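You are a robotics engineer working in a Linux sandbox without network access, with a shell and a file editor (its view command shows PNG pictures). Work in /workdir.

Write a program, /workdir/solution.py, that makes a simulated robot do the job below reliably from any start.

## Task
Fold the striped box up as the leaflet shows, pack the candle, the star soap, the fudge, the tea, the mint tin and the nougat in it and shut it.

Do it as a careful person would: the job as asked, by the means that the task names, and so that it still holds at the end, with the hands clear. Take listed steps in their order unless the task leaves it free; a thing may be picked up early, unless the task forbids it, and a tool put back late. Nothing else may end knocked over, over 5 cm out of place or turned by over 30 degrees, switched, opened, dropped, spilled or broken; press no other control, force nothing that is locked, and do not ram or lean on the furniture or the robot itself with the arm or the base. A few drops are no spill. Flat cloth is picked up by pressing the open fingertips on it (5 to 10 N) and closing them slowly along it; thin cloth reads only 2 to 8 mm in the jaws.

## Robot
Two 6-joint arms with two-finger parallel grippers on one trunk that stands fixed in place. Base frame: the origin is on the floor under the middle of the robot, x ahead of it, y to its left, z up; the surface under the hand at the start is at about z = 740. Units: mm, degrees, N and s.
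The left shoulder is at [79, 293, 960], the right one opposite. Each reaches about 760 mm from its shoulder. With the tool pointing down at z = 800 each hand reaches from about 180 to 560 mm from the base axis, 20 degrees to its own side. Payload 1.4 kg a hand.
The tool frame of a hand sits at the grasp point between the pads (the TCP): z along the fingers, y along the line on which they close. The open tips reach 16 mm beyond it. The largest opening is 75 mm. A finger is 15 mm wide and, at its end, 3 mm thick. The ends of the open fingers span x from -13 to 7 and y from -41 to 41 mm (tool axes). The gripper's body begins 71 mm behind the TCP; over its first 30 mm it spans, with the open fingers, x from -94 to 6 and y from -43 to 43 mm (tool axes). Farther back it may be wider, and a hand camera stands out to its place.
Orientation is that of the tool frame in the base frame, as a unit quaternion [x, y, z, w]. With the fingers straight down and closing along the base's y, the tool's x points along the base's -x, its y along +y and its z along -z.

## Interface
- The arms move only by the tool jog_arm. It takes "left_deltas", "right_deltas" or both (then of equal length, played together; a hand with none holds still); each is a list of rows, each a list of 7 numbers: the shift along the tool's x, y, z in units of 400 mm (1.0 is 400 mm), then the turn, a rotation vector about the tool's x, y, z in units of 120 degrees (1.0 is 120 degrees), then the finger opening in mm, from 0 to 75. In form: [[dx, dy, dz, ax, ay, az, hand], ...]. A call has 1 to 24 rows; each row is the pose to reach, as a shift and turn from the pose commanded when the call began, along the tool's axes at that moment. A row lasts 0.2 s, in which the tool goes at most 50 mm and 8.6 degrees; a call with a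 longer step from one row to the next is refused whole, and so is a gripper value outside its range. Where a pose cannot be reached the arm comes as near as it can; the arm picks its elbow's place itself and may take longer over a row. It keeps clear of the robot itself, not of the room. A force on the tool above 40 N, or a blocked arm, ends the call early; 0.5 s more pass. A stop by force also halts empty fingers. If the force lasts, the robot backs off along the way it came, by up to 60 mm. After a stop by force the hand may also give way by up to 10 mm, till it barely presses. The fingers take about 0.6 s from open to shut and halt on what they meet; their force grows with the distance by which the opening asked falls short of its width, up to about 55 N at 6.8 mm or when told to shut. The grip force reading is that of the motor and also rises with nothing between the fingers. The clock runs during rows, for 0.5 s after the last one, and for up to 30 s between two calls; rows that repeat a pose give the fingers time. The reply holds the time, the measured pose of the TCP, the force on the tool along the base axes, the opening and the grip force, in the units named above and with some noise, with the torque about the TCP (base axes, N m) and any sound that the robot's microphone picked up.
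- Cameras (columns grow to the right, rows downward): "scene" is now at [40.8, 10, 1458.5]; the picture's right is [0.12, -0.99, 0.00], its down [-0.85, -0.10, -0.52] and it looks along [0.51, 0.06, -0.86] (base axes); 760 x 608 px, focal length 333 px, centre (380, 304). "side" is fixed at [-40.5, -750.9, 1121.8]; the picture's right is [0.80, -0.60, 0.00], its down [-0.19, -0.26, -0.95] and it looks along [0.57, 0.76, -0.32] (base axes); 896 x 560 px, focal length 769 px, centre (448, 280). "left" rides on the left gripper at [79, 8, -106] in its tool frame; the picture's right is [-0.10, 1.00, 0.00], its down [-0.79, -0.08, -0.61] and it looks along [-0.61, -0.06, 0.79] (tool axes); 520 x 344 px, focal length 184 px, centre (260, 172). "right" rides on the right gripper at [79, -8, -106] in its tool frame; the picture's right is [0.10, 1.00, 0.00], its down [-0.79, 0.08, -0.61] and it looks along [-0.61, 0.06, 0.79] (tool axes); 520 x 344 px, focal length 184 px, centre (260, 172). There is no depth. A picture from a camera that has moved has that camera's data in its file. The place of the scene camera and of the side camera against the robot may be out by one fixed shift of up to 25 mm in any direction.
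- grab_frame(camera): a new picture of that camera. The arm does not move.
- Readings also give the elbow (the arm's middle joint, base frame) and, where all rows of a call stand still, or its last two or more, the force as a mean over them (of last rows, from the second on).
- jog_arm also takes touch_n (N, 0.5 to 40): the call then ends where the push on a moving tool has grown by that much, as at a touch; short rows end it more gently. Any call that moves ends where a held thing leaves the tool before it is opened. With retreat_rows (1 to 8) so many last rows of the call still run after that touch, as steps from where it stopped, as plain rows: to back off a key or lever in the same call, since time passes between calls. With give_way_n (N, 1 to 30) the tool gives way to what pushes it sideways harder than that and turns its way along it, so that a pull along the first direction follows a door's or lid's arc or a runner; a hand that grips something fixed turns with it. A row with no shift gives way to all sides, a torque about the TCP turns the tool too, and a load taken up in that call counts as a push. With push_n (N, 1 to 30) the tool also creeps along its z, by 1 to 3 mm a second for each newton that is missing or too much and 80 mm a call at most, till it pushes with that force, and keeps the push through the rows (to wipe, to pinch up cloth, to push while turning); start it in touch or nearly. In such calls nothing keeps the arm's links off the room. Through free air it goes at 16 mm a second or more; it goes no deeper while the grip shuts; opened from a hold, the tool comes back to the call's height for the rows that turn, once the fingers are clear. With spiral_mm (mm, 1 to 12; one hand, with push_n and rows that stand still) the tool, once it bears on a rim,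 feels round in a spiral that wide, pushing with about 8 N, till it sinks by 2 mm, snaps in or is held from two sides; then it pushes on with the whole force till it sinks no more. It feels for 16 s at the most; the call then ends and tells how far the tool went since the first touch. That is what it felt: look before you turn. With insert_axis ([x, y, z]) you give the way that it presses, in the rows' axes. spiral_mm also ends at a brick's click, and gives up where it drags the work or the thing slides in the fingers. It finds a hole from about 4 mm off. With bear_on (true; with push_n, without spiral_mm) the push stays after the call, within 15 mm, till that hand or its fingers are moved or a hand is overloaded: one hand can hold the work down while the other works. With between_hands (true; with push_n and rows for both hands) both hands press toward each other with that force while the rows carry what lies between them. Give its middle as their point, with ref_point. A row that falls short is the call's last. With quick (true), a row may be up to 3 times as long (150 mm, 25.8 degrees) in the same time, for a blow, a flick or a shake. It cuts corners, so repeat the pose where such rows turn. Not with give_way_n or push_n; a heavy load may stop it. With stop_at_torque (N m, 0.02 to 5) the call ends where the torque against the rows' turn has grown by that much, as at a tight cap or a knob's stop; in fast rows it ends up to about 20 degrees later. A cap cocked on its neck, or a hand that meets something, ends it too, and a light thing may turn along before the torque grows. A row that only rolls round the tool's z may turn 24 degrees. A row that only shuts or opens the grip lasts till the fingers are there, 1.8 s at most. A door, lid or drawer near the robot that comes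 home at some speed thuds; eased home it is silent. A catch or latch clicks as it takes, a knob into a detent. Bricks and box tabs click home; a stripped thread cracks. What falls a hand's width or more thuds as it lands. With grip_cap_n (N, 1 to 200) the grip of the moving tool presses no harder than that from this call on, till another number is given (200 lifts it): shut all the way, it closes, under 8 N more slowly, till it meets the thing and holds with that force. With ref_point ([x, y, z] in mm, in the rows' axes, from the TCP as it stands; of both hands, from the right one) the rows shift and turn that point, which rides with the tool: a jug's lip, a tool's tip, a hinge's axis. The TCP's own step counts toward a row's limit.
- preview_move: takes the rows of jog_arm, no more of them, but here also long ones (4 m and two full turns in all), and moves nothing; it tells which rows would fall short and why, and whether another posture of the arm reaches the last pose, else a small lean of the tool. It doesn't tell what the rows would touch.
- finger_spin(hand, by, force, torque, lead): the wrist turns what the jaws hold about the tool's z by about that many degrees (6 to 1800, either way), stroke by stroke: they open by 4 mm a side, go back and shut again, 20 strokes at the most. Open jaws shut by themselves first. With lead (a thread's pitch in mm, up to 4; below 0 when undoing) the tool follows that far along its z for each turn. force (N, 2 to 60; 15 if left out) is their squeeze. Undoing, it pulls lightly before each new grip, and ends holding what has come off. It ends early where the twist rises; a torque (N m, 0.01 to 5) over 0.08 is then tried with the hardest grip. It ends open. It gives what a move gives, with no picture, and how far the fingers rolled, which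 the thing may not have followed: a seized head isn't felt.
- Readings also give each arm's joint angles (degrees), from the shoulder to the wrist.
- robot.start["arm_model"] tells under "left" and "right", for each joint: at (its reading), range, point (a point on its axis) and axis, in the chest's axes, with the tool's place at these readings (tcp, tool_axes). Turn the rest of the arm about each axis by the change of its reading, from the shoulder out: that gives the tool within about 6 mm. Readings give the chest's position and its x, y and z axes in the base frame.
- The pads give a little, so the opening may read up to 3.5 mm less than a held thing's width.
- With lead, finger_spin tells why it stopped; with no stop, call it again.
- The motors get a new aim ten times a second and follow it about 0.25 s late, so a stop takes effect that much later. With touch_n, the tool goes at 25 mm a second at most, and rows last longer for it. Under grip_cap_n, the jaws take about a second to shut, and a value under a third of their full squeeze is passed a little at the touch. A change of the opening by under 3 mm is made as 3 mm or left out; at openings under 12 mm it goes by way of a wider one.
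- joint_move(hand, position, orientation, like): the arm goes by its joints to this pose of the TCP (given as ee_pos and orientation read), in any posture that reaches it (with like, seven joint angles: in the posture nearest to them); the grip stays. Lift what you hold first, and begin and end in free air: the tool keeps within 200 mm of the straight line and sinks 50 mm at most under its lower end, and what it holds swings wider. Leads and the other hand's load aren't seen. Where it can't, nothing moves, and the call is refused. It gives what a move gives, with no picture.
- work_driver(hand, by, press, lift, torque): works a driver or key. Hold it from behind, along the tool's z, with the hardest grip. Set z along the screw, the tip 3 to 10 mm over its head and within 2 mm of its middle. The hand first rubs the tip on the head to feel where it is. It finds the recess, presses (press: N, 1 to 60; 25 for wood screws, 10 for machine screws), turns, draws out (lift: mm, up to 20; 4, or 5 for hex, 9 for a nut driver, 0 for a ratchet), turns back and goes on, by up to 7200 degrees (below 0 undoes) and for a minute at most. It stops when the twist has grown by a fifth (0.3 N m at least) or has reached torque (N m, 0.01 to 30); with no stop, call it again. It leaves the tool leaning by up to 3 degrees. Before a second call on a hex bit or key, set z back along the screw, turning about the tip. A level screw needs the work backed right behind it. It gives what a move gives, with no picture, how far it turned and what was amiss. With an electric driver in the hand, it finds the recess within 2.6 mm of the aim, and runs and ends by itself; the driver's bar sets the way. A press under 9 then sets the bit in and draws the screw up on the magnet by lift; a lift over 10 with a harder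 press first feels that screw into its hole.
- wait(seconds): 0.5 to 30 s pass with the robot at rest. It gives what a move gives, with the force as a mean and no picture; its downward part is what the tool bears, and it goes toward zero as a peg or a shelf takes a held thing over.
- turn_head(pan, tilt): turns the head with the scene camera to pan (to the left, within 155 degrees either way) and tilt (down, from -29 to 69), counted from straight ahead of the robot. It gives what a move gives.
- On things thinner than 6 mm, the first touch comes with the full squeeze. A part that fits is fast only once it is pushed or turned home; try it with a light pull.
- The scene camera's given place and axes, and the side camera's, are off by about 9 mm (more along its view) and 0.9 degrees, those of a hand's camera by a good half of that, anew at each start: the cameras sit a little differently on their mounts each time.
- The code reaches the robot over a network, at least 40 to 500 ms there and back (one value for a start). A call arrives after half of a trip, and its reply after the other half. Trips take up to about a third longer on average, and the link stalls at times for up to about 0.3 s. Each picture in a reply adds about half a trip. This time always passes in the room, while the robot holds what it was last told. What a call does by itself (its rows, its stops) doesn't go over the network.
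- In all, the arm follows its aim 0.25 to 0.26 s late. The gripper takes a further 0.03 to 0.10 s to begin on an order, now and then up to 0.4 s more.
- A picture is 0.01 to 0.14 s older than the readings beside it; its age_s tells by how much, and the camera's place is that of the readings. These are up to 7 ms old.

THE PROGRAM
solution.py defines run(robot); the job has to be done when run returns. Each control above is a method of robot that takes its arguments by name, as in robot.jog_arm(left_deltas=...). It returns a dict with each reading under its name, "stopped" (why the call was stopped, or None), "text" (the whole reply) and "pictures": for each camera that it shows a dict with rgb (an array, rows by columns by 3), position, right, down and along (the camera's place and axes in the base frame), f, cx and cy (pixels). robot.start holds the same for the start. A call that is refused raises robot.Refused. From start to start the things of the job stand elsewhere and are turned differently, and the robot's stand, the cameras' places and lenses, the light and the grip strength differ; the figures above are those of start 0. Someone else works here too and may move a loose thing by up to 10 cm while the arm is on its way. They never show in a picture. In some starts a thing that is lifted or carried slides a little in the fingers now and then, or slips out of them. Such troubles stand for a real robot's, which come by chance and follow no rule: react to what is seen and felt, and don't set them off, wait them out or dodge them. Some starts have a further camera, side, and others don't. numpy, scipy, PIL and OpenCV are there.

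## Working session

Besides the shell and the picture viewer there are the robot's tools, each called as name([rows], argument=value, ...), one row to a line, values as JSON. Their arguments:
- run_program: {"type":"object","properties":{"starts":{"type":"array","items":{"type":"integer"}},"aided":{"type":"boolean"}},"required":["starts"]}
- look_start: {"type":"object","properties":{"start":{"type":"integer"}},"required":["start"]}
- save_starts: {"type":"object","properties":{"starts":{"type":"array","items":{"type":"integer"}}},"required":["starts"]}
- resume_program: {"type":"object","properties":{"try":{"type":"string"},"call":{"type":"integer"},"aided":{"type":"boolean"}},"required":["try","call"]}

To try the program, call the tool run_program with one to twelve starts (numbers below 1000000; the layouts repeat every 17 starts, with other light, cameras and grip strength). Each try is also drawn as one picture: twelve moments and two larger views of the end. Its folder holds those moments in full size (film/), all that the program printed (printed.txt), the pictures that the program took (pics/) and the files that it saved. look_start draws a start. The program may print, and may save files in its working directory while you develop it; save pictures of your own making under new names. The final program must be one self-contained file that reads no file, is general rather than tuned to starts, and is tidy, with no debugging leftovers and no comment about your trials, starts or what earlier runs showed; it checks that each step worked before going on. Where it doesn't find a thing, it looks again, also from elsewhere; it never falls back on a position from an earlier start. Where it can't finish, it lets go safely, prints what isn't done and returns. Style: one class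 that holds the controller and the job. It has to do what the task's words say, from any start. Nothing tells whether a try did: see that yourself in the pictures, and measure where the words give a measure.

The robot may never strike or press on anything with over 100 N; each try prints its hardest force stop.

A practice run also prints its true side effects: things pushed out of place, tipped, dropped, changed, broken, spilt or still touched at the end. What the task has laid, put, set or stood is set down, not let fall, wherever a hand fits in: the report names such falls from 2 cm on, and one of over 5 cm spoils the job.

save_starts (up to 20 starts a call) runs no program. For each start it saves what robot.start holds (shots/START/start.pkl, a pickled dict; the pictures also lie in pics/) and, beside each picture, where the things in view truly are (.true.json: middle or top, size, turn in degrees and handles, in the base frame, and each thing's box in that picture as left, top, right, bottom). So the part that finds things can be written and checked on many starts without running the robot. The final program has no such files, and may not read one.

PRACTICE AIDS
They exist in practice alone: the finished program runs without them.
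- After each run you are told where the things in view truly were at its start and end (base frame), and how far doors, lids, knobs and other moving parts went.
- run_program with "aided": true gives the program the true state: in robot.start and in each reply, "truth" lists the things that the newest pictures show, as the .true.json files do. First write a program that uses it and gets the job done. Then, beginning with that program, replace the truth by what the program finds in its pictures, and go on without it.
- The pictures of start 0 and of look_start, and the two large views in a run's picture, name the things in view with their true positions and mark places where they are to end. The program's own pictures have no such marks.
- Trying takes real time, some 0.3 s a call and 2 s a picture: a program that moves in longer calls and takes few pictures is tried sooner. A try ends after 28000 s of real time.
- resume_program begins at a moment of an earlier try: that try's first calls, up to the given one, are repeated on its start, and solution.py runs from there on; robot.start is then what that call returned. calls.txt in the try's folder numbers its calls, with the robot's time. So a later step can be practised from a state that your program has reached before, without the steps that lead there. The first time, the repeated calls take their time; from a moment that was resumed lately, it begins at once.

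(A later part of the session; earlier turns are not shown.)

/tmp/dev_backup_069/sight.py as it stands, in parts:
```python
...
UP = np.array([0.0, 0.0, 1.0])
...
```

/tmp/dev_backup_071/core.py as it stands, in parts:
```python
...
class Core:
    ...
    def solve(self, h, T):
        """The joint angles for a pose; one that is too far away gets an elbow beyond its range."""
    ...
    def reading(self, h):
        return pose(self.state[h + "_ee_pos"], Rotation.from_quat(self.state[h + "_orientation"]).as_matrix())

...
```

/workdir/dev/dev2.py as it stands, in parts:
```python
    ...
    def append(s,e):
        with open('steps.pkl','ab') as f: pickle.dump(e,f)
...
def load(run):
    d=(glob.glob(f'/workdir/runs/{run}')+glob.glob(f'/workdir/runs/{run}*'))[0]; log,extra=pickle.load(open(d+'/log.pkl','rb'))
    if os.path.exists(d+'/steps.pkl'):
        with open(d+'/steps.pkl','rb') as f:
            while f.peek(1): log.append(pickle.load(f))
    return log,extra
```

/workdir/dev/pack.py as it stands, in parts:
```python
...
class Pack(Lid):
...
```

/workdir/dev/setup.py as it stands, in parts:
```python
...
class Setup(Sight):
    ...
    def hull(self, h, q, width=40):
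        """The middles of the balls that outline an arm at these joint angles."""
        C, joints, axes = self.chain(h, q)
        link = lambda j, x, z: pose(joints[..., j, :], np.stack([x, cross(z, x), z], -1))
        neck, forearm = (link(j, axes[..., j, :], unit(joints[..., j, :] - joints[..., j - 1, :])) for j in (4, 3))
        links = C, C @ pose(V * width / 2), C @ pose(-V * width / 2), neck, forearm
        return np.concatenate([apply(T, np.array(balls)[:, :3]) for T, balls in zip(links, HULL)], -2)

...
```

```bash
cd /workdir; cp -r dev /tmp/dev_backup_073; dev/S 073 5 170
```

```text
== 073_start17 strokes 15 brings 0
33 80s # ['stopped in row 4 (right hand): the force on the tool passed its limit at 40 N (the readings are from after the stop); the commanded pose is now the 
35 82s TROUBLE stopped in row 4 (right hand): the force on the tool passed its limit at 40 N (the readings are from after the stop); the commanded pose is now the measure
694 1489s DONE shut the lid ns=89 nfe=90 nbe=90 front=90 nw=88 back=90 top=88 inner=91 flap=88 lid=92 fw=88 fbe=90 fs=89 ffe=90 [381 -108 0 y174 t0]
== 073_start19 strokes 11 brings 0
103 321s # ['stopped in row 5 (right hand): the force on the tool passed its limit at 40 N (the readings are from after the stop); the commanded pose is now the 
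536 1306s TROUBLE the tea wasn't gripped ns=90 nbe=85 nfe=90 nw=88 back=20 front=90 inner=91 top=88 flap=78 fw=88 ffe=90 fbe=86 fs=90 [404 -81 0 y176 t0]
571 1376s TROUBLE the mint tin isn't in the box ns=90 nbe=85 nfe=90 nw=88 back=20 front=90 inner=91 top=88 flap=78 fw=88 ffe=90 fbe=86 fs=90 [404 -81 0 y176 t0]
615 1479s DONE shut the lid ns=90 nbe=90 nfe=90 nw=88 back=88 front=90 inner=92 top=88 flap=88 lid=91 fw=88 ffe=90 fbe=90 fs=90 [404 -84 0 y177 t0]
== 073_start23 strokes 13 brings 1
343 686s DONE raise the front wall front=31 inner=41 ffe=85 nfe=85 fs=84 ns=85 nbe=-5 [352 -204 0 y170 t0]
357 722s # ["right hand out of reach, approached as far as the arm can: row 2 (row 2: the arm would meet the robot's body; short by 14.0 mm and 3.0 degrees)"]
359 724s TROUBLE right hand out of reach, approached as far as the arm can: row 2 (row 2: the arm would meet the robot's body; short by 14.0 mm and 3.0 degrees) front=31 
375 754s # ["right hand out of reach, approached as far as the arm can: row 2 (row 2: the arm would meet the robot's body; short by 6.0 mm and 2.0 degrees)"]
377 755s TROUBLE right hand out of reach, approached as far as the arm can: row 2 (row 2: the arm would meet the robot's body; short by 6.0 mm and 2.0 degrees) front=30 i
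441 880s TROUBLE there is no place for the box where the hands can work on it front=90 top=53 inner=126 ffe=90 nfe=90 fs=89 ns=89 nbe=-5 fbe=-2 [314 -175 3 y101 t1]
== 073_start24 strokes 16 brings 0
672 1368s DONE shut the lid ns=89 nfe=90 nbe=90 front=90 back=90 nw=88 top=85 flap=88 lid=92 fw=88 fbe=90 inner=94 fs=89 ffe=90 [357 -130 0 y178 t0]
== 073_start26 strokes 16 brings 0
458 891s TROUBLE the near back ear slipped from the fingers ns=90 nfe=90 front=90 top=92 inner=88 nbe=-5 fs=90 fbe=84 ffe=90 [403 -170 0 y175 t0]
474 921s TROUBLE the right hand didn't get the card ns=90 nfe=90 front=90 top=92 inner=88 nbe=-5 fs=90 fbe=84 ffe=90 [403 -172 0 y175 t0]
490 951s TROUBLE the right hand didn't get the card ns=90 nfe=90 front=90 top=92 inner=88 nbe=-5 fs=90 fbe=84 ffe=90 [402 -173 0 y175 t0]
541 1072s TROUBLE the right hand didn't get the card ns=89 nfe=90 front=90 top=91 inner=90 nbe=-12 fs=89 lid=7 fbe=84 ffe=90 [429 -137 29 y144 t25]
648 1305s TROUBLE the tea wasn't gripped ns=89 nfe=90 front=90 top=88 inner=92 nbe=-8 back=11 fs=89 flap=76 lid=6 nw=85 fw=86 fbe=84 ffe=90 [402 -52 0 y174 t0]
720 1447s DONE shut the lid ns=89 nfe=90 front=90 top=88 inner=92 nbe=-8 back=88 fs=89 flap=85 lid=95 nw=88 fw=88 fbe=90 ffe=90 [402 -52 0 y174 t0]
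== 073_start27 strokes 7 brings 0
131 320s DONE raise the far side fs=65 [365 -199 0 y-154 t0]
134 326s # ["right hand out of reach, approached as far as the arm can: row 2 (row 2: the arm would meet the robot's body; short by 17.0 mm and 0.0 degrees)"]
140 332s # ["right hand out of reach, approached as far as the arm can: row 2 (row 2: the arm would meet the robot's body; short by 19.0 mm and 0.0 degrees)"]
146 338s # ["right hand out of reach, approached as far as the arm can: row 2 (row 2: the arm would meet the robot's body; short by 17.0 mm and 0.0 degrees)"]
152 344s # ["right hand out of reach, approached as far as the arm can: row 2 (row 2: the arm would meet the robot's body; short by 16.0 mm and 0.0 degrees)"]
158 350s # ["right hand out of reach, approached as far as the arm can: row 2 (row 2: the arm would meet the robot's body; short by 14.0 mm and 0.0 degrees)"]
== 073_start28 strokes 13 brings 0
93 265s # ['stopped in row 5 (right hand): the force on the tool passed its limit at 40 N (the readings are from after the stop); the commanded pose is now the 
631 1240s DONE shut the lid nfe=90 top=91 front=90 inner=88 ns=90 ffe=90 nbe=90 fs=90 nw=88 lid=92 back=90 flap=88 fbe=90 fw=88 [400 -86 0 y177 t0]
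== 073_start29 strokes 18 brings 0
474 1052s # ['stopped in row 3 (right hand): the force on the tool passed its limit at 49 N (the readings are from after the stop) (hand on the other arm); the co
476 1054s TROUBLE stopped in row 3 (right hand): the force on the tool passed its limit at 49 N (the readings are from after the stop) (hand on the other arm); the comman
597 1358s TROUBLE there is no place for the box where the hands can work on it front=90 top=85 inner=95 nfe=90 ns=89 ffe=90 fs=90 lid=3 nw=88 fw=88 nbe=86 fbe=86 [405 -96
737 1687s DONE shut the lid front=90 top=82 inner=97 nfe=90 ns=89 ffe=90 fs=90 back=88 flap=88 lid=92 nw=88 fw=88 nbe=90 fbe=90 [394 -97 0 y175 t0]
== 073_start30 strokes 16 brings 0
203 467s # ['the right forearm leant on something, up to 12 N']
587 1223s TROUBLE the tea wasn't gripped nfe=90 top=93 inner=86 front=90 ns=90 ffe=90 nbe=85 flap=76 fw=86 nw=86 back=22 fbe=84 fs=90 [358 -57 0 y-180 t0]
660 1374s DONE shut the lid nfe=90 top=93 inner=86 front=90 ns=90 ffe=90 nbe=90 flap=88 lid=92 fw=88 nw=88 back=90 fbe=90 fs=90 [358 -58 0 y-180 t0]
== 073_start31 strokes 12 brings 0
423 934s TROUBLE the front wall didn't lock ns=88 nfe=90 front=90 top=54 inner=125 nbe=-3 fbe=-3 fs=88 ffe=90 [403 -125 1 y108 t0]
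693 1584s DONE shut the lid ns=89 nfe=90 front=90 top=85 inner=94 nbe=90 back=88 flap=88 fw=88 lid=92 fbe=90 fs=89 nw=88 ffe=90 [357 -79 0 y178 t0]
== 073_start32 strokes 4 brings 1
60 227s DONE prepare the work [274 -247 0 y173 t0]
126 359s TROUBLE there is no place for the box where the hands can work on it fs=23 [270 -245 0 y178 t0]
134 374s TROUBLE there is no place for the box where the hands can work on it fs=23 [270 -245 0 y178 t0]
144 393s TROUBLE there is no place for the box where the hands can work on it fs=23 [270 -245 0 y178 t0]
154 412s TROUBLE there is no place for the box where the hands can work on it fs=23 [270 -245 0 y178 t0]
159 420s | dev2 46, in run | dev2 55, in job | pack 149, in attempt | fold 99, in raise_side | fold 77, in pry | setup 440, in bring | setup 407, in route | core.Trouble:
== 073_start33 strokes 14 brings 0
495 958s DONE crease the near wing front=90 top=90 ns=90 inner=90 nfe=90 fs=89 ffe=90 nw=86 fbe=84 nbe=87 [406 -97 28 y159 t24]
502 977s TROUBLE the right hand didn't get the card front=90 top=90 ns=90 inner=90 nfe=90 fs=89 ffe=90 nw=86 fbe=84 nbe=87 [323 -89 26 y140 t22]
525 1025s TROUBLE the right hand didn't get the card front=90 top=89 ns=90 inner=92 back=46 nfe=90 fs=89 ffe=90 nw=86 fbe=87 nbe=87 [317 -116 28 y130 t24]
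547 1074s TROUBLE the right hand didn't get the card front=90 top=87 ns=90 inner=94 back=50 nfe=90 fs=89 ffe=90 nw=86 fbe=87 nbe=87 [335 -122 28 y119 t24]
569 1124s TROUBLE the right hand didn't get the card front=90 top=85 ns=90 inner=95 back=48 nfe=90 fs=89 ffe=90 nw=86 fbe=87 nbe=87 [327 -120 28 y117 t24]
576 1133s | dev2 46, in run | dev2 55, in job | pack 149, in attempt | lid 74, in crease_wing | fold 137, in twist_panel | setup 199, in pinch | core.Trouble: the right h
```

```bash
cd /workdir; sed -n '/DONE raise the front/,$p' runs/073_start23/log.txt | sed -E 's/ +/ /g; s/\[ /[/g' | cut -c1-200 | head -50
```

```text
343 686s DONE raise the front wall front=31 inner=41 ffe=85 nfe=85 fs=84 ns=85 nbe=-5 [352 -204 0 y170 t0]
343 686s route [335.1 -269.6] 168.5 [305.1 -239.6] 138.5 n 502 slack 25.0 toll 1.0 4
347 707s pinched tip [92.6 4. 36.1] e [-0.5 0.5 0.4] F [0. -0. 0.] w 1.3 26.3 front=31 inner=41 ffe=85 nfe=85 fs=84 ns=86 nbe=-5 [352 -203 0 y170 t0]
352 713s see right 0.93 81 [-0.1 1.5 0.7] 0.7
354 718s see right 0.96 88 [-0.4 2.1 -0.4] -0.4
357 722s # ["right hand out of reach, approached as far as the arm can: row 2 (row 2: the arm would meet the robot's body; short by 14.0 mm and 3.0 degrees)"]
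359 724s TROUBLE right hand out of reach, approached as far as the arm can: row 2 (row 2: the arm would meet the robot's body; short by 14.0 mm and 3.0 degrees) front=31 inner=41 ffe=84 nfe=85 fs=84 n
368 739s see scene 0.92 156 [-0.2 -3.8 0.2] 0.1 front 33>33~4(31) top 2>0~11(-0) inner 43>39~10(41)
370 746s see right 0.98 126 [-0. 0.5 -0.3] 0.1 front 33>38~5(31) top 2>-10~13(-0) inner 43>45~12(41)
372 750s see right 0.98 88 [-0.7 1.1 -1.1] -0.0
375 754s # ["right hand out of reach, approached as far as the arm can: row 2 (row 2: the arm would meet the robot's body; short by 6.0 mm and 2.0 degrees)"]
377 755s TROUBLE right hand out of reach, approached as far as the arm can: row 2 (row 2: the arm would meet the robot's body; short by 6.0 mm and 2.0 degrees) front=30 inner=41 ffe=84 nfe=85 fs=84 ns
385 769s see scene 0.92 152 [0.3 -4. 0.2] -0.1 front 34>31~4(30) top -10>2~11(-0) inner 43>40~10(41)
387 776s see right 0.95 124 [-0. 0.3 -0.1] 0.1 front 31>29~5(30) top 2>4~13(-0) inner 40>37~12(41)
387 776s route [308.5 -238.3] 138.9 [268.5 -228.3] 118.9 n 13 slack 10.0 toll 1.0 5
390 793s pinched tip [94.8 3.5 34.3] e [0.4 0. -1.3] F [0. -0. 0.] w 1.3 25.8 front=30 inner=41 ffe=84 nfe=85 fs=84 ns=84 nbe=-5 [351 -185 0 y140 t0]
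395 799s see right 0.95 81 [2. 0.2 0.5] 1.1
397 804s see right 0.92 80 [-0.3 1.2 -0.2] -0.7
401 809s tight swing left -40.0 349.9 23.6
418 835s # ['stopped in row 1 (left hand): the held thing left the tool; the commanded pose is now the measured one']
422 840s squeezed tip [49.4 -65.3 31.5] e [-0. 1.2 0.9] F [0. 0. -1.] w 10.3 6.6 front=90 top=35 inner=132 ffe=90 nfe=90 fs=89 ns=89 nbe=-5 [327 -192 0 y121 t0]
424 843s route [268.2 -227. ] 119.3 [248.2 -187. ] 99.3 n 644 slack 25.0 toll 1.0 5
432 862s pressing tip [-70.3 -35.9 36.6] e [-10.8 26.8 -14.7] F [0. 0. 1.] w 0.0 38.7 front=90 top=55 inner=125 ffe=90 nfe=90 fs=89 ns=90 nbe=-5 fbe=-2 [315 -174 1 y102 t0]
433 863s opened tip [50. -67.4 27.9] e [0.5 -0.9 -2.7] F [0. -0. 0.] w 9.9 0.8 front=90 top=46 inner=125 ffe=90 nfe=90 fs=89 ns=89 nbe=-5 fbe=-2 [316 -173 0 y101 t0]
434 865s lock 0 tip [49.4 -67.3 29.1] e [-0.1 -0.9 -1.5] F [1. 1. 0.] w 6.1 5.9 front=90 top=53 inner=126 ffe=90 nfe=90 fs=89 ns=89 nbe=-5 fbe=-2 [315 -174 2 y101 t0]
435 867s lock 0 tip [49.4 -67.2 28.9] e [-0. -0.8 -1.7] F [0. -0. -0.] w 5.1 49.7 front=90 top=53 inner=126 ffe=90 nfe=90 fs=89 ns=89 nbe=-5 fbe=-2 [314 -174 2 y101 t1]
436 868s pressing tip [-73.2 -30.9 33.7] e [-13.7 31.8 -17.6] F [1. 1. 1.] w 0.0 38.5 front=90 top=53 inner=126 ffe=90 nfe=90 fs=89 ns=89 nbe=-5 fbe=-2 [314 -174 2 y101 t1]
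437 874s opened tip [48.6 -67.3 29.8] e [-0.9 -0.8 -0.8] F [2. 1. 0.] w 14.2 1.0 front=90 top=44 inner=120 ffe=90 nfe=90 fs=89 ns=89 nbe=-5 fbe=-2 [318 -174 2 y101 t1]
438 876s lock 0 tip [48.9 -67. 29.5] e [-0.6 -0.5 -1.1] F [1. 1. -0.] w 6.3 5.6 front=90 top=52 inner=126 ffe=90 nfe=90 fs=89 ns=89 nbe=-5 fbe=-2 [315 -174 2 y101 t0]
439 878s lock 0 tip [48.9 -66.9 29.5] e [-0.5 -0.4 -1.1] F [0. 0. -0.] w 5.2 43.0 front=90 top=53 inner=126 ffe=90 nfe=90 fs=89 ns=89 nbe=-5 fbe=-2 [314 -175 3 y101 t1]
441 880s TROUBLE there is no place for the box where the hands can work on it front=90 top=53 inner=126 ffe=90 nfe=90 fs=89 ns=89 nbe=-5 fbe=-2 [314 -175 3 y101 t1]
451 897s see scene 0.94 207 [-3.5 -5.3 0. ] 1.1 front 90>54~4(52) top 90>53~8(31) inner 90>73~12(78)
454 905s see right 0.95 90 [3.6 -0.2 0.1] -0.1 front 54>53~5(52) top 53>63~7(31) inner 73>46~7(78)
454 905s TROUBLE there is no place for the box where the hands can work on it front=52 top=31 inner=78 ffe=85 nfe=85 fs=85 ns=86 nbe=-5 lid=-2 fbe=-2 [313 -171 0 y102 t0]
459 918s Traceback (most recent call last): | File "/workdir/dev/dev2.py", line 46, in run | File "/workdir/dev/dev2.py", line 55, in job | File "/workdir/dev/pack.py", line 149, in attempt | File "/w
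```

```bash
cd /workdir; sed -n '/DONE raise the far/,$p' runs/073_start27/log.txt | sed -E 's/ +/ /g; s/\[ /[/g' | cut -c1-170 | head -22; echo; sed -n '/DONE prepare/,$p' runs/073_start32/log.txt | sed -E 's/ +/ /g; s/\[ /[/g' | cut -c1-170 | head -18; grep route runs/073_start32/log.txt | head -3;  grep route runs/073_start27/log.txt | head -5
```

```text
131 320s DONE raise the far side fs=65 [365 -199 0 y-154 t0]
133 324s see right 1.00 99 [1.4 -1.3 1. ] -0.5 ns 0>-5~4(0)
134 326s # ["right hand out of reach, approached as far as the arm can: row 2 (row 2: the arm would meet the robot's body; short by 17.0 mm and 0.0 degrees)"]
139 330s see right 1.00 97 [0.2 0.4 0.5] -0.2 ns 7>-4~4(0)
140 332s # ["right hand out of reach, approached as far as the arm can: row 2 (row 2: the arm would meet the robot's body; short by 19.0 mm and 0.0 degrees)"]
145 336s see right 1.00 98 [0.1 -0. 0.4] 0.1 ns 8>-4~4(0)
146 338s # ["right hand out of reach, approached as far as the arm can: row 2 (row 2: the arm would meet the robot's body; short by 17.0 mm and 0.0 degrees)"]
151 342s see right 1.00 97 [0.1 0.6 0.3] -0.2 ns 8>-4~4(0)
152 344s # ["right hand out of reach, approached as far as the arm can: row 2 (row 2: the arm would meet the robot's body; short by 16.0 mm and 0.0 degrees)"]
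157 348s see right 1.00 97 [-0.7 -1.1 0.6] 0.2 ns 8>-3~4(0)
158 350s # ["right hand out of reach, approached as far as the arm can: row 2 (row 2: the arm would meet the robot's body; short by 14.0 mm and 0.0 degrees)"]
163 355s see right 1.00 98 [0.2 -0.2 0.4] 0.1 ns 9>-4~4(0)
164 356s # ["right hand out of reach, approached as far as the arm can: row 2 (row 2: the arm would meet the robot's body; short by 16.0 mm and 0.0 degrees)"]
169 361s see right 1.00 98 [0.3 0.5 0.4] 0.0 ns 8>-4~4(0)
170 363s # ["right hand out of reach, approached as far as the arm can: row 2 (row 2: the arm would meet the robot's body; short by 17.0 mm and 0.0 degrees)"]
175 367s see right 1.00 98 [-0. -0. 0.4] -0.2 ns 8>-4~4(0)
176 369s # ["right hand out of reach, approached as far as the arm can: row 2 (row 2: the arm would meet the robot's body; short by 17.0 mm and 0.0 degrees)"]
181 373s see right 1.00 98 [0.2 0.7 0.5] -0.1 ns 8>-5~4(0)
182 375s # ["right hand out of reach, approached as far as the arm can: row 2 (row 2: the arm would meet the robot's body; short by 17.0 mm and 0.0 degrees)"]
187 379s see right 1.00 100 [-0.1 -0.8 0.5] 0.1 ns 7>-3~4(0)
188 381s # ["right hand out of reach, approached as far as the arm can: row 2 (row 2: the arm would meet the robot's body; short by 17.0 mm and 0.0 degrees)"]
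193 386s see right 1.00 98 [-0.4 0.3 0.4] 0.2 ns 9>-3~4(0)

60 227s DONE prepare the work [274 -247 0 y173 t0]
62 235s see right 0.98 90 [-1.3 0.4 -0.1] -0.2 fs 0>-3~3(0)
72 256s stroke -3 None tip [-96.5 -1.4 17. ] e [2.7 -1.4 -3.5] F [2. 1. 13.] w 49.5 0.0 fs=4 [274 -247 0 y174 t0]
76 261s see right 1.00 91 [0.9 -2.3 0. ] 0.4 fs 9>3~3(4)
85 280s stroke 3 None tip [-100.8 -4.4 17.2] e [-1.9 -4.4 -1.3] F [1. 2. 11.] w 49.5 0.0 fs=18 [264 -245 0 y175 t0]
89 286s see right 0.99 88 [9.3 -2.7 0.1] 1.4 fs 15>13~3(15)
98 304s stroke 13 None tip [-97.6 -2.9 17.1] e [-0.9 -2.9 -1.1] F [2. 1. 14.] w 48.5 2.6 fs=52 [253 -244 0 y176 t0]
102 309s see right 1.00 84 [10.4 -1.2 0. ] 1.3 fs 25>19~3(19)
111 328s stroke 19 None tip [-95.5 -3.8 17.4] e [-1.6 -3.8 -0.4] F [5. -1. 17.] w 46.9 6.2 fs=57 [241 -244 0 y178 t0]
115 333s see right 1.00 81 [12.3 -2. 0. ] 2.0 fs 31>23~3(22)
115 333s route [245.9 -302. ] 179.4 [285.9 -302. ] 179.4 n 197 slack 30.0 toll 1.0 5
120 349s sliding tip [-33.6 51.4 1.8] e [-3.6 1.7 0.3] F [3. 1. 5.] w 0.0 45.6 fs=23 [269 -245 0 y178 t0]
121 350s sliding tip [-34.3 51.2 1.3] e [5.7 1.6 0.7] F [5. 2. 10.] w 0.0 45.3 fs=23 [270 -245 0 y178 t0]
126 359s TROUBLE there is no place for the box where the hands can work on it fs=23 [270 -245 0 y178 t0]
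132 369s see scene 0.92 175 [3. 0.7 0.1] 0.7 fs 23>21~6(23)
134 374s see right 0.97 153 [-0.6 0.7 -0.5] 0.1 fs 21>22~2(23)
134 374s TROUBLE there is no place for the box where the hands can work on it fs=23 [270 -245 0 y178 t0]
142 387s see scene 0.95 174 [0.4 -0.5 0. ] -0.1 fs 22>19~5(23)
21 70s route [ 262.  -309.5] 173.4 [ 322.  -309.5] 173.4 n 179 slack 31.6 toll 1.0 7
115 333s route [ 245.9 -302. ] 179.4 [ 285.9 -302. ] 179.4 n 197 slack 30.0 toll 1.0 5
159 420s Traceback (most recent call last): | File "/workdir/dev/dev2.py", line 46, in run | File "/workdir/dev/dev2.py", line 55, in job | File "/workdir/dev/pack.py", line 149, in attempt | File "/workdir/dev/fold.py", line 99, in raise_side | File "/workdir/dev/fold.py", line 77, in pry | File "/workdir/dev/setup.py", line 440, in bring | File "/workdir/dev/setup.py", line 407, in route | core.Trouble: there is no place for the box where the hands can work on it
20 62s route [ 397.8 -138.8] -157.3 [ 387.8 -248.8] -157.3 n 359 slack 30.0 toll 101.5 12
```

```bash
cd /workdir; cat > /tmp/b1.py <<'EOF_PY'
import sys; sys.path.insert(0,'/workdir/dev')
from dev2 import *
from pack import *
def parts(b,h,q,w):
    balls=b.hull(h,q,w)
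    plate = np.linalg.norm(np.maximum(balls[..., ::2] - (164, 868), 0), axis=-1)-HULL_RADII
    sh = np.linalg.norm(balls - b.arm[h]["base"] - UP * np.minimum(balls[..., 2:] - 960, 17), axis=-1) - 65-HULL_RADII
    return plate.min(),plate.argmin(),balls[plate.argmin()],sh.min(),sh.argmin(),balls[sh.argmin()]
for run,ns in (('073_start27',(134,140,146,158)),('073_start23',(357,375))):
    log,ex=load(run); b=Pack.__new__(Pack); b.__dict__.update(ex)
    for e in log:
        if e['n'] in ns:
            b.state=e['state']; q=b.solve('right',b.reading('right'))
            print(run,e['n'],e['state']['right_ee_pos'],q,e['state']['right_width'],parts(b,'right',q,e['state']['right_width']),b.offset['right'])
EOF_PY
python /tmp/b1.py; grep -n "^13[2-5]\b" runs/073_start27/calls.txt | cut -c1-400; ls runs/073_start27; ls runs/072*| head -30
```

```text
073_start27 134 [262.7, -234.1, 814.9] [ 29.5  -5.1 150.7  28.2  89.4 -88.4] 74.7 (np.float64(-7.0), np.int64(17), array([ 163.9, -184.2,  864.5]), np.float64(76.67857718630063), np.int64(16), array([ 184.3, -224. ,  841.8])) [-0.5 -0.8  0.7  3.9  0.6  2.4]
073_start27 140 [262.4, -234.4, 815.1] [ 29.4  -5.2 150.8  28.3  89.4 -88.5] 74.7 (np.float64(-7.0), np.int64(17), array([ 163.6, -184.5,  864.7]), np.float64(76.26619244134957), np.int64(16), array([ 184. , -224.3,  842. ])) [-0.5 -0.8  0.7  3.9  0.6  2.4]
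073_start27 146 [262.5, -234.1, 814.2] [ 29.5  -5.1 151.   27.8  89.5 -88.3] 74.7 (np.float64(-7.0), np.int64(17), array([ 163.6, -184.2,  863.6]), np.float64(76.48721181631475), np.int64(16), array([ 184. , -224. ,  840.9])) [-0.5 -0.8  0.7  3.9  0.6  2.4]
073_start27 158 [264.2, -234.0, 813.6] [ 29.4  -4.5 150.7  27.6  89.5 -88.5] 74.7 (np.float64(-5.632601333093248), np.int64(17), array([ 165.4, -184. ,  863. ]), np.float64(78.04053563769656), np.int64(16), array([ 185.8, -223.8,  840.3])) [-0.5 -0.8  0.7  3.9  0.6  2.4]
073_start23 357 [302.5, -180.9, 755.3] [  6.3  21.5 156.8 -24.1  69.2  52.2] 0.0 (np.float64(13.022017831666204), np.int64(7), array([ 180. , -183.5,  851.9]), np.float64(74.2626297985176), np.int64(27), array([ 246.1, -279.4,  960.7])) [-1.7 -1.1  0.5  0.9 -1.  -1.8]
073_start23 375 [303.9, -182.1, 754.5] [  6.   21.9 156.  -23.1  69.1  51.8] 0.0 (np.float64(15.10069446803044), np.int64(7), array([ 182.1, -184.8,  852. ]), np.float64(77.34027865299089), np.int64(27), array([ 249.3, -280.1,  960.6])) [-1.7 -1.1  0.5  0.9 -1.  -1.8]
132:132 323.7 s jog_arm
133:133 323.8 s grab_frame
134:134 325.7 s jog_arm
135:135 326.5 s joint_move
1.state
2.state
calls.txt
film
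film.png
log.pkl
log.txt
pics
printed.txt
solution.py
steps.pkl
runs/072_start1:
calls.txt
film
film.png
log.pkl
log.txt
pics
printed.txt
pv.pkl
solution.py
steps.pkl

runs/072_start3:
calls.txt
film
film.png
log.pkl
log.txt
pics
printed.txt
pv.pkl
solution.py
steps.pkl

runs/072_start5:
calls.txt
film
film.png
log.pkl
log.txt
```

```bash
cd /workdir; ls runs/073_start27/film runs/073_start23/film | head -40; ls /tmp/*.py | head -50; python - <<'EOF_PY'
import pickle
d=pickle.load(open('/workdir/runs/072_start1/pv.pkl','rb')); print(type(d),len(d)); print(d[0] if isinstance(d,list) else d.keys())
EOF_PY
```

```text
runs/073_start23/film:
00_0s.png
01_36s.png
02_63s.png
03_126s.png
04_191s.png
05_238s.png
06_328s.png
07_406s.png
08_557s.png
09_739s.png
10_817s.png
11_918s.png

runs/073_start27/film:
00_0s.png
01_20s.png
02_62s.png
03_84s.png
04_105s.png
05_143s.png
06_216s.png
07_261s.png
08_324s.png
09_398s.png
10_521s.png
11_604s.png
/tmp/a.py
/tmp/b1.py
/tmp/bo.py
/tmp/ch.py
/tmp/col.py
/tmp/d1.py
/tmp/d5.py
/tmp/e1.py
/tmp/fit1.py
/tmp/fit2.py
/tmp/fit3.py
/tmp/g1.py
/tmp/g2.py
/tmp/g3.py
/tmp/g4.py
/tmp/gp.py
/tmp/it.py
/tmp/pvd.py
/tmp/pve.py
/tmp/pvf.py
/tmp/pvf2.py
/tmp/r1.py
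/tmp/r2.py
/tmp/r3.py
/tmp/r4.py
/tmp/r5.py
/tmp/r6.py
/tmp/sh.py
/tmp/t1.py
/tmp/t2.py
/tmp/t5.py
<class 'list'> 1030
('arms', 'left', array([[[-9.94291646e-01,  1.03276327e-01,  2.67978287e-02,
          4.76378166e+02],
        [ 5.33301174e-02,  6.98582193e-01, -7.13539640e-01,
          5.59438123e+01],
        [-9.24122393e-02, -7.08037372e-01, -7.00102177e-01,
          9.15243641e+02],
        [ 0.00000000e+00,  0.00000000e+00,  0.00000000e+00,
          1.00000000e+00]],

       [[-9.94291646e-01,  1.03276327e-01,  2.67978287e-02,
          4.76681620e+02],
        [ 5.33301174e-02,  6.98582193e-01, -7.13539640e-01,
          5.00014677e+01],
        [-9.24122393e-02, -7.08037372e-01, -7.00102177e-01,
          9.16015947e+02],
        [ 0.00000000e+00,  0.00000000e+00,  0.00000000e+00,
          1.00000000e+00]],

       [[-9.94291646e-01,  1.03276327e-01,  2.67978287e-02,
          4.76985075e+02],
        [ 5.33301174e-02,  6.98582193e-01, -7.13539640e-01,
          4.40591231e+01],
        [-9.24122393e-02, -7.08037372e-01, -7.00102177e-01,
          9.16788252e+02],
        [ 0.00000000e+00,  0.00000000e+00,  0.00000000e+00,
          1.00000000e+00]],

       [[-9.94291646e-01,  1.03276327e-01,  2.67978287e-02,
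          4.77288530e+02],
        [ 5.33301174e-02,  6.98582193e-01, -7.13539640e-01,
          3.81167784e+01],
        [-9.24122393e-02, -7.08037372e-01, -7.00102177e-01,
          9.17560557e+02],
        [ 0.00000000e+00,  0.00000000e+00,  0.00000000e+00,
          1.00000000e+00]],

       [[-9.94291646e-01,  1.03276327e-01,  2.67978287e-02,
          4.77591984e+02],
        [ 5.33301174e-02,  6.98582193e-01, -7.13539640e-01,
          3.21744338e+01],
        [-9.24122393e-02, -7.08037372e-01, -7.00102177e-01,
          9.18332863e+02],
        [ 0.00000000e+00,  0.00000000e+00,  0.00000000e+00,
          1.00000000e+00]],

       [[-9.94291646e-01,  1.03276327e-01,  2.67978287e-02,
          4.77895439e+02],
        [ 5.33301174e-02,  6.98582193e-01, -7.13539640e-01,
          2.62320891e+01],
        [-9.24122393e-02, -7.08037372e-01, -7.00102177e-01,
          9.19105168e+02],
        [ 0.00000000e+00,  0.00000000e+00,  0.00000000e+00,
          1.00000000e+00]],

       [[-9.94291646e-01,  1.03276327e-01,  2.67978287e-02,
          4.78198893e+02],
        [ 5.33301174e-02,  6.98582193e-01, -7.13539640e-01,
          2.02897445e+01],
        [-9.24122393e-02, -7.08037372e-01, -7.00102177e-01,
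          9.19877473e+02],
        [ 0.00000000e+00,  0.00000000e+00,  0.00000000e+00,
          1.00000000e+00]],

       [[-9.94291646e-01,  1.03276327e-01,  2.67978287e-02,
          4.78502348e+02],
        [ 5.33301174e-02,  6.98582193e-01, -7.13539640e-01,
          1.43473998e+01],
        [-9.24122393e-02, -7.08037372e-01, -7.00102177e-01,
          9.20649778e+02],
        [ 0.00000000e+00,  0.00000000e+00,  0.00000000e+00,
          1.00000000e+00]],

       [[-9.94291646e-01,  1.03276327e-01,  2.67978287e-02,
          4.78805802e+02],
        [ 5.33301174e-02,  6.98582193e-01, -7.13539640e-01,
          8.40505518e+00],
        [-9.24122393e-02, -7.08037372e-01, -7.00102177e-01,
          9.21422084e+02],
        [ 0.00000000e+00,  0.00000000e+00,  0.00000000e+00,
          1.00000000e+00]],

       [[-9.94291646e-01,  1.03276327e-01,  2.67978287e-02,
          4.79109257e+02],
        [ 5.33301174e-02,  6.98582193e-01, -7.13539640e-01,
          2.46271053e+00],
        [-9.24122393e-02, -7.08037372e-01, -7.00102177e-01,
          9.22194389e+02],
        [ 0.00000000e+00,  0.00000000e+00,  0.00000000e+00,
          1.00000000e+00]],

       [[-9.94291646e-01,  1.03276327e-01,  2.67978287e-02,
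          4.79412712e+02],
        [ 5.33301174e-02,  6.98582193e-01, -7.13539640e-01,
         -3.47963412e+00],
        [-9.24122393e-02, -7.08037372e-01, -7.00102177e-01,
          9.22966694e+02],
        [ 0.00000000e+00,  0.00000000e+00,  0.00000000e+00,
          1.00000000e+00]],

       [[-9.94291646e-01,  1.03276327e-01,  2.67978287e-02,
          4.79716166e+02],
        [ 5.33301174e-02,  6.98582193e-01, -7.13539640e-01,
         -9.42197876e+00],
        [-9.24122393e-02, -7.08037372e-01, -7.00102177e-01,
          9.23738999e+02],
        [ 0.00000000e+00,  0.00000000e+00,  0.00000000e+00,
          1.00000000e+00]],

       [[-9.94291646e-01,  1.03276327e-01,  2.67978287e-02,
          4.80019621e+02],
        [ 5.33301174e-02,  6.98582193e-01, -7.13539640e-01,
         -1.53643234e+01],
        [-9.24122393e-02, -7.08037372e-01, -7.00102177e-01,
          9.24511305e+02],
        [ 0.00000000e+00,  0.00000000e+00,  0.00000000e+00,
          1.00000000e+00]],

       [[-9.94291646e-01,  1.03276327e-01,  2.67978287e-02,
          4.80323075e+02],
        [ 5.33301174e-02,  6.98582193e-01, -7.13539640e-01,
         -2.13066681e+01],
        [-9.24122393e-02, -7.08037372e-01, -7.00102177e-01,
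          9.25283610e+02],
        [ 0.00000000e+00,  0.00000000e+00,  0.00000000e+00,
          1.00000000e+00]],

       [[-9.94291646e-01,  1.03276327e-01,  2.67978287e-02,
          4.80626530e+02],
        [ 5.33301174e-02,  6.98582193e-01, -7.13539640e-01,
         -2.72490127e+01],
        [-9.24122393e-02, -7.08037372e-01, -7.00102177e-01,
          9.26055915e+02],
        [ 0.00000000e+00,  0.00000000e+00,  0.00000000e+00,
          1.00000000e+00]],

       [[-9.94291646e-01,  1.03276327e-01,  2.67978287e-02,
          4.80929985e+02],
        [ 5.33301174e-02,  6.98582193e-01, -7.13539640e-01,
         -3.31913573e+01],
        [-9.24122393e-02, -7.08037372e-01, -7.00102177e-01,
          9.26828220e+02],
        [ 0.00000000e+00,  0.00000000e+00,  0.00000000e+00,
          1.00000000e+00]],

       [[-9.94291646e-01,  1.03276327e-01,  2.67978287e-02,
          4.81233439e+02],
        [ 5.33301174e-02,  6.98582193e-01, -7.13539640e-01,
         -3.91337020e+01],
        [-9.24122393e-02, -7.08037372e-01, -7.00102177e-01,
          9.27600526e+02],
        [ 0.00000000e+00,  0.00000000e+00,  0.00000000e+00,
          1.00000000e+00]],

       [[-9.94291646e-01,  1.03276327e-01,  2.67978287e-02,
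          4.81536894e+02],
        [ 5.33301174e-02,  6.98582193e-01, -7.13539640e-01,
         -4.50760466e+01],
        [-9.24122393e-02, -7.08037372e-01, -7.00102177e-01,
          9.28372831e+02],
        [ 0.00000000e+00,  0.00000000e+00,  0.00000000e+00,
          1.00000000e+00]],

       [[-9.94291646e-01,  1.03276327e-01,  2.67978287e-02,
          4.81840348e+02],
        [ 5.33301174e-02,  6.98582193e-01, -7.13539640e-01,
         -5.10183913e+01],
        [-9.24122393e-02, -7.08037372e-01, -7.00102177e-01,
          9.29145136e+02],
        [ 0.00000000e+00,  0.00000000e+00,  0.00000000e+00,
          1.00000000e+00]],

       [[-9.94291646e-01,  1.03276327e-01,  2.67978287e-02,
          4.82143803e+02],
        [ 5.33301174e-02,  6.98582193e-01, -7.13539640e-01,
         -5.69607359e+01],
        [-9.24122393e-02, -7.08037372e-01, -7.00102177e-01,
          9.29917442e+02],
        [ 0.00000000e+00,  0.00000000e+00,  0.00000000e+00,
          1.00000000e+00]],

       [[-9.94291646e-01,  1.03276327e-01,  2.67978287e-02,
          4.82447257e+02],
        [ 5.33301174e-02,  6.98582193e-01, -7.13539640e-01,
         -6.29030806e+01],
        [-9.24122393e-02, -7.08037372e-01, -7.00102177e-01,
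          9.30689747e+02],
        [ 0.00000000e+00,  0.00000000e+00,  0.00000000e+00,
          1.00000000e+00]]]), np.int64(75), {'left_ee_pos': [280.4, 279.2, 982.1], 'left_orientation': [0.0, 1.0, 0.001, 0.004], 'left_width': 75.0, 'left_joint angles': [4.6, -2.0, 0.0, 106.0, 75.5, 90.1, 4.6], 'right_ee_pos': [396.4, -34.6, 899.7], 'right_orientation': [0.753, -0.633, -0.138, -0.114], 'right_width': 0.0, 'right_joint angles': [36.1, 32.0, 0.0, 80.9, 57.8, 71.5, -62.1]}, 'every row is in reach')
```

```bash
cd /workdir; cat /tmp/pvd.py | head -40; cat /tmp/pve.py | head -40
```

```text
import pickle,glob,re,collections,sys; sys.path.insert(0,'/workdir/dev')
from pack import *
np.set_printoptions(precision=1,suppress=True,linewidth=200)
ARMS=[];BODY=[]
for d in sorted(glob.glob('/workdir/runs/072*')):
    b=Pack.__new__(Pack); b.__dict__.update(pickle.load(open(d+'/log.pkl','rb'))[1])
    for o in pickle.load(open(d+'/pv.pkl','rb')):
        tag,h,line,w,st,text=o; b.state=st; s=HANDS[h=='left']
        m=re.search(r'\(row (\d+): ([^;]*); short by ([\d.]+) mm and ([\d.]+)',text)
        if m:
            k=int(m[1])-4
            if k<1 or float(m[4])>0.5 or 'meet' not in m[2]: continue
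            X=pose(unit(line[0,:3,3]-line[1,:3,3])*float(m[3]))@line[k]; hit=True; why='arms' if 'other' in m[2] else 'body'; short=float(m[3])
        elif 'every' in text: X=line[-1]; hit=False; why=tag; short=0
        else: continue
        c=lambda h,T:b.chain(h,b.solve(h,T))
        e=dict(hit=hit,h=h,short=short,run=d[-1],w={h:w,s:st[s+'_width']},ch={h:c(h,X),s:c(s,b.reading(s))},q=b.solve(h,X))
        (ARMS if why=='arms' else BODY).append(e)
if __name__=='__main__':
    print(collections.Counter(e['short'] for e in ARMS).most_common(14))
    radii=np.r_[BALLS[:, 3], 36, 36, 37, 53, [40] * 5]
    def balls(C,joints,axes):
        motor = joints[..., 4:5, :] + np.c_[[45, 0, -67]] * axes[..., 4:5, :]
        return np.concatenate([apply(C, BALLS[:, :3]), motor, np.linspace(joints[..., 3, :], joints[..., 2, :], 6, axis=-2)], -2)
    G=[];P=[]
    for e in ARMS:
        if e['hit']:
            L,R=(balls(*e['ch'][h]) for h in HANDS); D=np.linalg.norm(L[:,None]-R[None],axis=-1)-radii[:,None]-radii; G.append(D.min()); P.append(np.unravel_index(D.argmin(),D.shape))
    G=np.array(G);P=np.array(P); print(len(G),np.percentile(G,[1,5,25,50,75,95,99]))
    for i in range(16):
        g=G[(P==i).any(1)]
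        if len(g): print(i,len(g),np.percentile(g,[5,50,95]))
    B=[e for e in BODY if e['hit']]; print(len(B))
    g=np.array([(np.linalg.norm(np.maximum(apply(e['ch'][e['h']][0], HAND[:, :3])[..., ::2] - (150, 865), 0), axis=-1)-HAND[:,3]).min() for e in B]); print(np.percentile(g,[1,5,25,50,75,95,99]))
    print(b.arm['right'])
import sys; sys.path.insert(0,'/tmp')
from pvd import *
def H(e,h):
    b.chain=lambda h_,q:e['ch'][h]; return b.hull(h,None,e['w'][h])
g=np.array([(np.linalg.norm(H(e,'left')[:,None]-H(e,'right'),axis=-1)-HULL_RADII[:,None]-HULL_RADII).min() for e in ARMS if e['hit']]); print(np.percentile(g,[1,5,50,90,95,99,100]))
def body(e):
    h=e['h']; balls=H(e,h)
    plate = np.linalg.norm(np.maximum(balls[..., ::2] - (164, 868), 0), axis=-1)
    shoulder = np.linalg.norm(balls - b.arm[h]["base"] - UP * np.minimum(balls[..., 2:] - 960, 17), axis=-1) - 65
    return (np.minimum(plate, shoulder) - HULL_RADII).min(-1)
g=np.array([body(e) for e in BODY if e['hit']]); print(np.percentile(g,[1,5,50,90,95,99,100]))
del b.chain
from dev2 import load
for run,ns in (('071_start6',(420,421,491)),('071_start9',(419,420,494)),('071_start13',(461,464)),('071_start7',(227,230,450,453)),('071_start15',(441,455))):
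    log,ex=load(run); b.__dict__.update(ex); E={e['n']:e for e in log}
    for n in ns:
        b.state=E[n]['state']; e=dict(h='right',w={h:b.state[h+'_width'] for h in HANDS},ch={h:Pack.chain(b,h,b.solve(h,b.reading(h))) for h in HANDS})
        print(run,n,(np.linalg.norm(H(e,'left')[:,None]-H(e,'right'),axis=-1)-HULL_RADII[:,None]-HULL_RADII).min().round(),body(e).round()); del b.chain
```

View /workdir/runs/073_start27/film/09_398s.png

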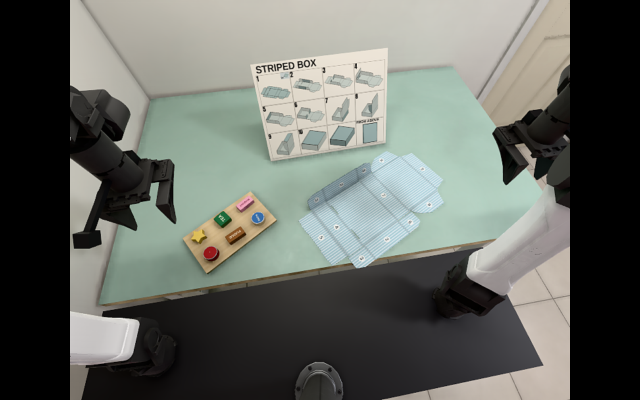

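```bash
cd /workdir; cat > /tmp/pvg.py <<'EOF_PY'
import sys; sys.path.insert(0,'/tmp')
from pvd import *
def H(e,h):
    b.chain=lambda h_,q:e['ch'][h]; return b.hull(h,None,e['w'][h])
rows=[]
for e in BODY:
    if e['hit']:
        h=e['h']; balls=H(e,h)
        plate = np.linalg.norm(np.maximum(balls[..., ::2] - (164, 868), 0), axis=-1)-HULL_RADII
        sh = np.linalg.norm(balls - b.arm[h]["base"] - UP * np.minimum(balls[..., 2:] - 960, 17), axis=-1) - 65-HULL_RADII
        if plate.min()<sh.min(): rows.append((plate.argmin(),plate.min(),*balls[plate.argmin()],e['w'][h],h=='left'))
R=np.array(rows)
for i in np.unique(R[:,0]):
    r=R[R[:,0]==i]; print(int(i),np.concatenate(HULL)[int(i)],len(r),np.percentile(r[:,1],[0,10,50,90,100]),'x',np.percentile(r[:,2],[10,50,90]),'z',np.percentile(r[:,4],[10,50,90]),'w',np.percentile(r[:,5],[10,50,90]))
r=R[np.isin(R[:,0],(6,7,9))]; print(r[np.argsort(-r[:,1])][:14])
EOF_PY
python /tmp/pvg.py
```

```text
0 [-11  37 -79   8] 13 [-6.6 -3.6 -0.6  2.9  5. ] x [166.6 171.1 174.6] z [844.8 858.  870.4] w [0. 0. 0.]
1 [-11 -37 -79   8] 16 [-8.  -7.9 -0.3  3.   5.1] x [162.9 170.5 175. ] z [846.4 857.6 870.7] w [0. 0. 0.]
2 [-48  39 -85   4] 1 [1.6 1.6 1.6 1.6 1.6] x [169.6 169.6 169.6] z [867.3 867.3 867.3] w [75. 75. 75.]
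4 [-87  41 -75   6] 15 [-6.  -6.  -3.8 -2.2 -1.6] x [153.  166.2 167.8] z [790.5 839.8 864.5] w [0. 0. 0.]
5 [-87 -41 -75   6] 17 [-6.  -6.  -5.9 -1.4  0.2] x [154.  164.1 168.6] z [811.5 848.9 864.3] w [0. 0. 0.]
6 [  89   17 -127    3] 6 [-3.  -3.  -3.   4.8  6.4] x [158.8 161.6 171.8] z [810.  835.6 846.1] w [75. 75. 75.]
7 [  89  -17 -127    3] 9 [-3.  -3.   1.5  5.1  5.9] x [158.4 164.4 172.1] z [805.4 837.9 872.5] w [ 0. 75. 75.]
8 [-101    0  -85    6] 2 [-5.3 -5.2 -5.  -4.9 -4.8] x [163.3 164.  164.6] z [849.1 858.  866.9] w [ 7.5 37.5 67.5]
9 [  98    0 -120    7] 55 [-7.  -7.  -3.1  3.4  7.2] x [113.3 167.3 173. ] z [810.7 854.9 871.6] w [ 0.  0. 75.]
10 [  70    0 -125    6] 1 [-6. -6. -6. -6. -6.] x [153.7 153.7 153.7] z [863.7 863.7 863.7] w [75. 75. 75.]
12 [ -46    0 -147   28] 2 [-7.  -6.4 -3.8 -1.2 -0.6] x [173.  173.5 174.1] z [887.1 890.1 893.2] w [ 7.5 37.5 67.5]
13 [ 4  3 15  3] 30 [-3.  -3.  -1.4  0.4  1.6] x [148.5 165.6 167.4] z [798.2 847.7 861. ] w [ 0. 75. 75.]
14 [  0  13 -11   5] 54 [-5.  -5.  -1.9  3.   8.8] x [159.9 165.9 171.1] z [799.9 854.5 872.7] w [ 0. 75. 75.]
15 [  2  25 -55   5] 46 [-5.  -4.8 -2.5  0.6  2.7] x [162.6 166.3 169. ] z [822.5 854.2 869.5] w [ 0. 75. 75.]
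16 [-46  24 -33   4] 18 [-4.  -4.  -4.   3.9  8.5] x [148.8 157.1 165.7] z [853.7 862.7 875.9] w [ 0. 75. 75.]
17 [-91  21 -55   7] 38 [-7.  -7.  -3.1 -1.4  1.7] x [155.9 167.9 169.6] z [792.3 844.6 867.5] w [ 0. 75. 75.]
18 [ 4 -3 15  3] 41 [-3.  -3.  -0.4  1.2  6.6] x [162.  166.5 167.9] z [783.9 831.1 859.4] w [ 0. 75. 75.]
19 [  0 -13 -11   5] 36 [-5.  -5.  -2.7  2.6 11. ] x [158.8 166.  171.6] z [802.  846.3 866.8] w [ 0. 75. 75.]
20 [  2 -25 -55   5] 41 [-5.  -5.  -2.4 -0.1  2.4] x [160.7 166.2 168.9] z [819.2 853.2 870.1] w [ 0. 75. 75.]
21 [-46 -24 -33   4] 25 [-4.  -4.  -4.   1.6  4.5] x [144.4 155.  162.7] z [849.6 864.9 873.6] w [ 0.  0. 75.]
22 [-91 -21 -55   7] 40 [-7.  -7.  -3.3 -0.4  3.4] x [149.1 167.4 170.1] z [814.6 854.2 868.8] w [ 0. 75. 75.]
23 [ 4  0 -3 29] 5 [-29.  -20.2   1.2   5.    5.5] x [167.9 194.2 198. ] z [849.1 861.8 872. ] w [ 0. 75. 75.]
24 [-73   0   7  31] 3 [-31.  -25.3  -2.3   1.6   2.6] x [116.8 192.7 196.2] z [804.4 856.8 870.4] w [ 0.  0. 60.]
29 [-13  -8  19  32] 1 [-8. -8. -8. -8. -8.] x [174.2 174.2 174.2] z [889.7 889.7 889.7] w [75. 75. 75.]
[[   9.     7.2   96.7 -201.   882.2    0.     0. ]
 [   6.     6.4  173.4  120.4  839.    75.     1. ]
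 [   9.     6.   177.   104.4  840.9    0.     1. ]
 [   7.     5.9  172.9 -249.2  839.4   75.     0. ]
 [   9.     5.7  176.7 -185.1  818.8   75.     0. ]
 [   9.     5.5  176.5   93.9  777.5   75.     1. ]
 [   7.     4.8  171.8 -346.4  831.3   75.     0. ]
 [   7.     4.   171.  -152.7  840.3    0.     0. ]
 [   9.     4.   172.8   18.   874.6   75.     1. ]
 [   9.     3.8  174.8   83.   854.9    0.     1. ]
 [   6.     3.2  170.2  211.1  839.6   75.     1. ]
 [   9.     2.7  173.7 -326.1  855.6    0.     0. ]
 [   9.     2.   173.  -375.5  866.5    0.     0. ]
 [   9.     2.   173.   -82.   840.7   75.     1. ]]
```

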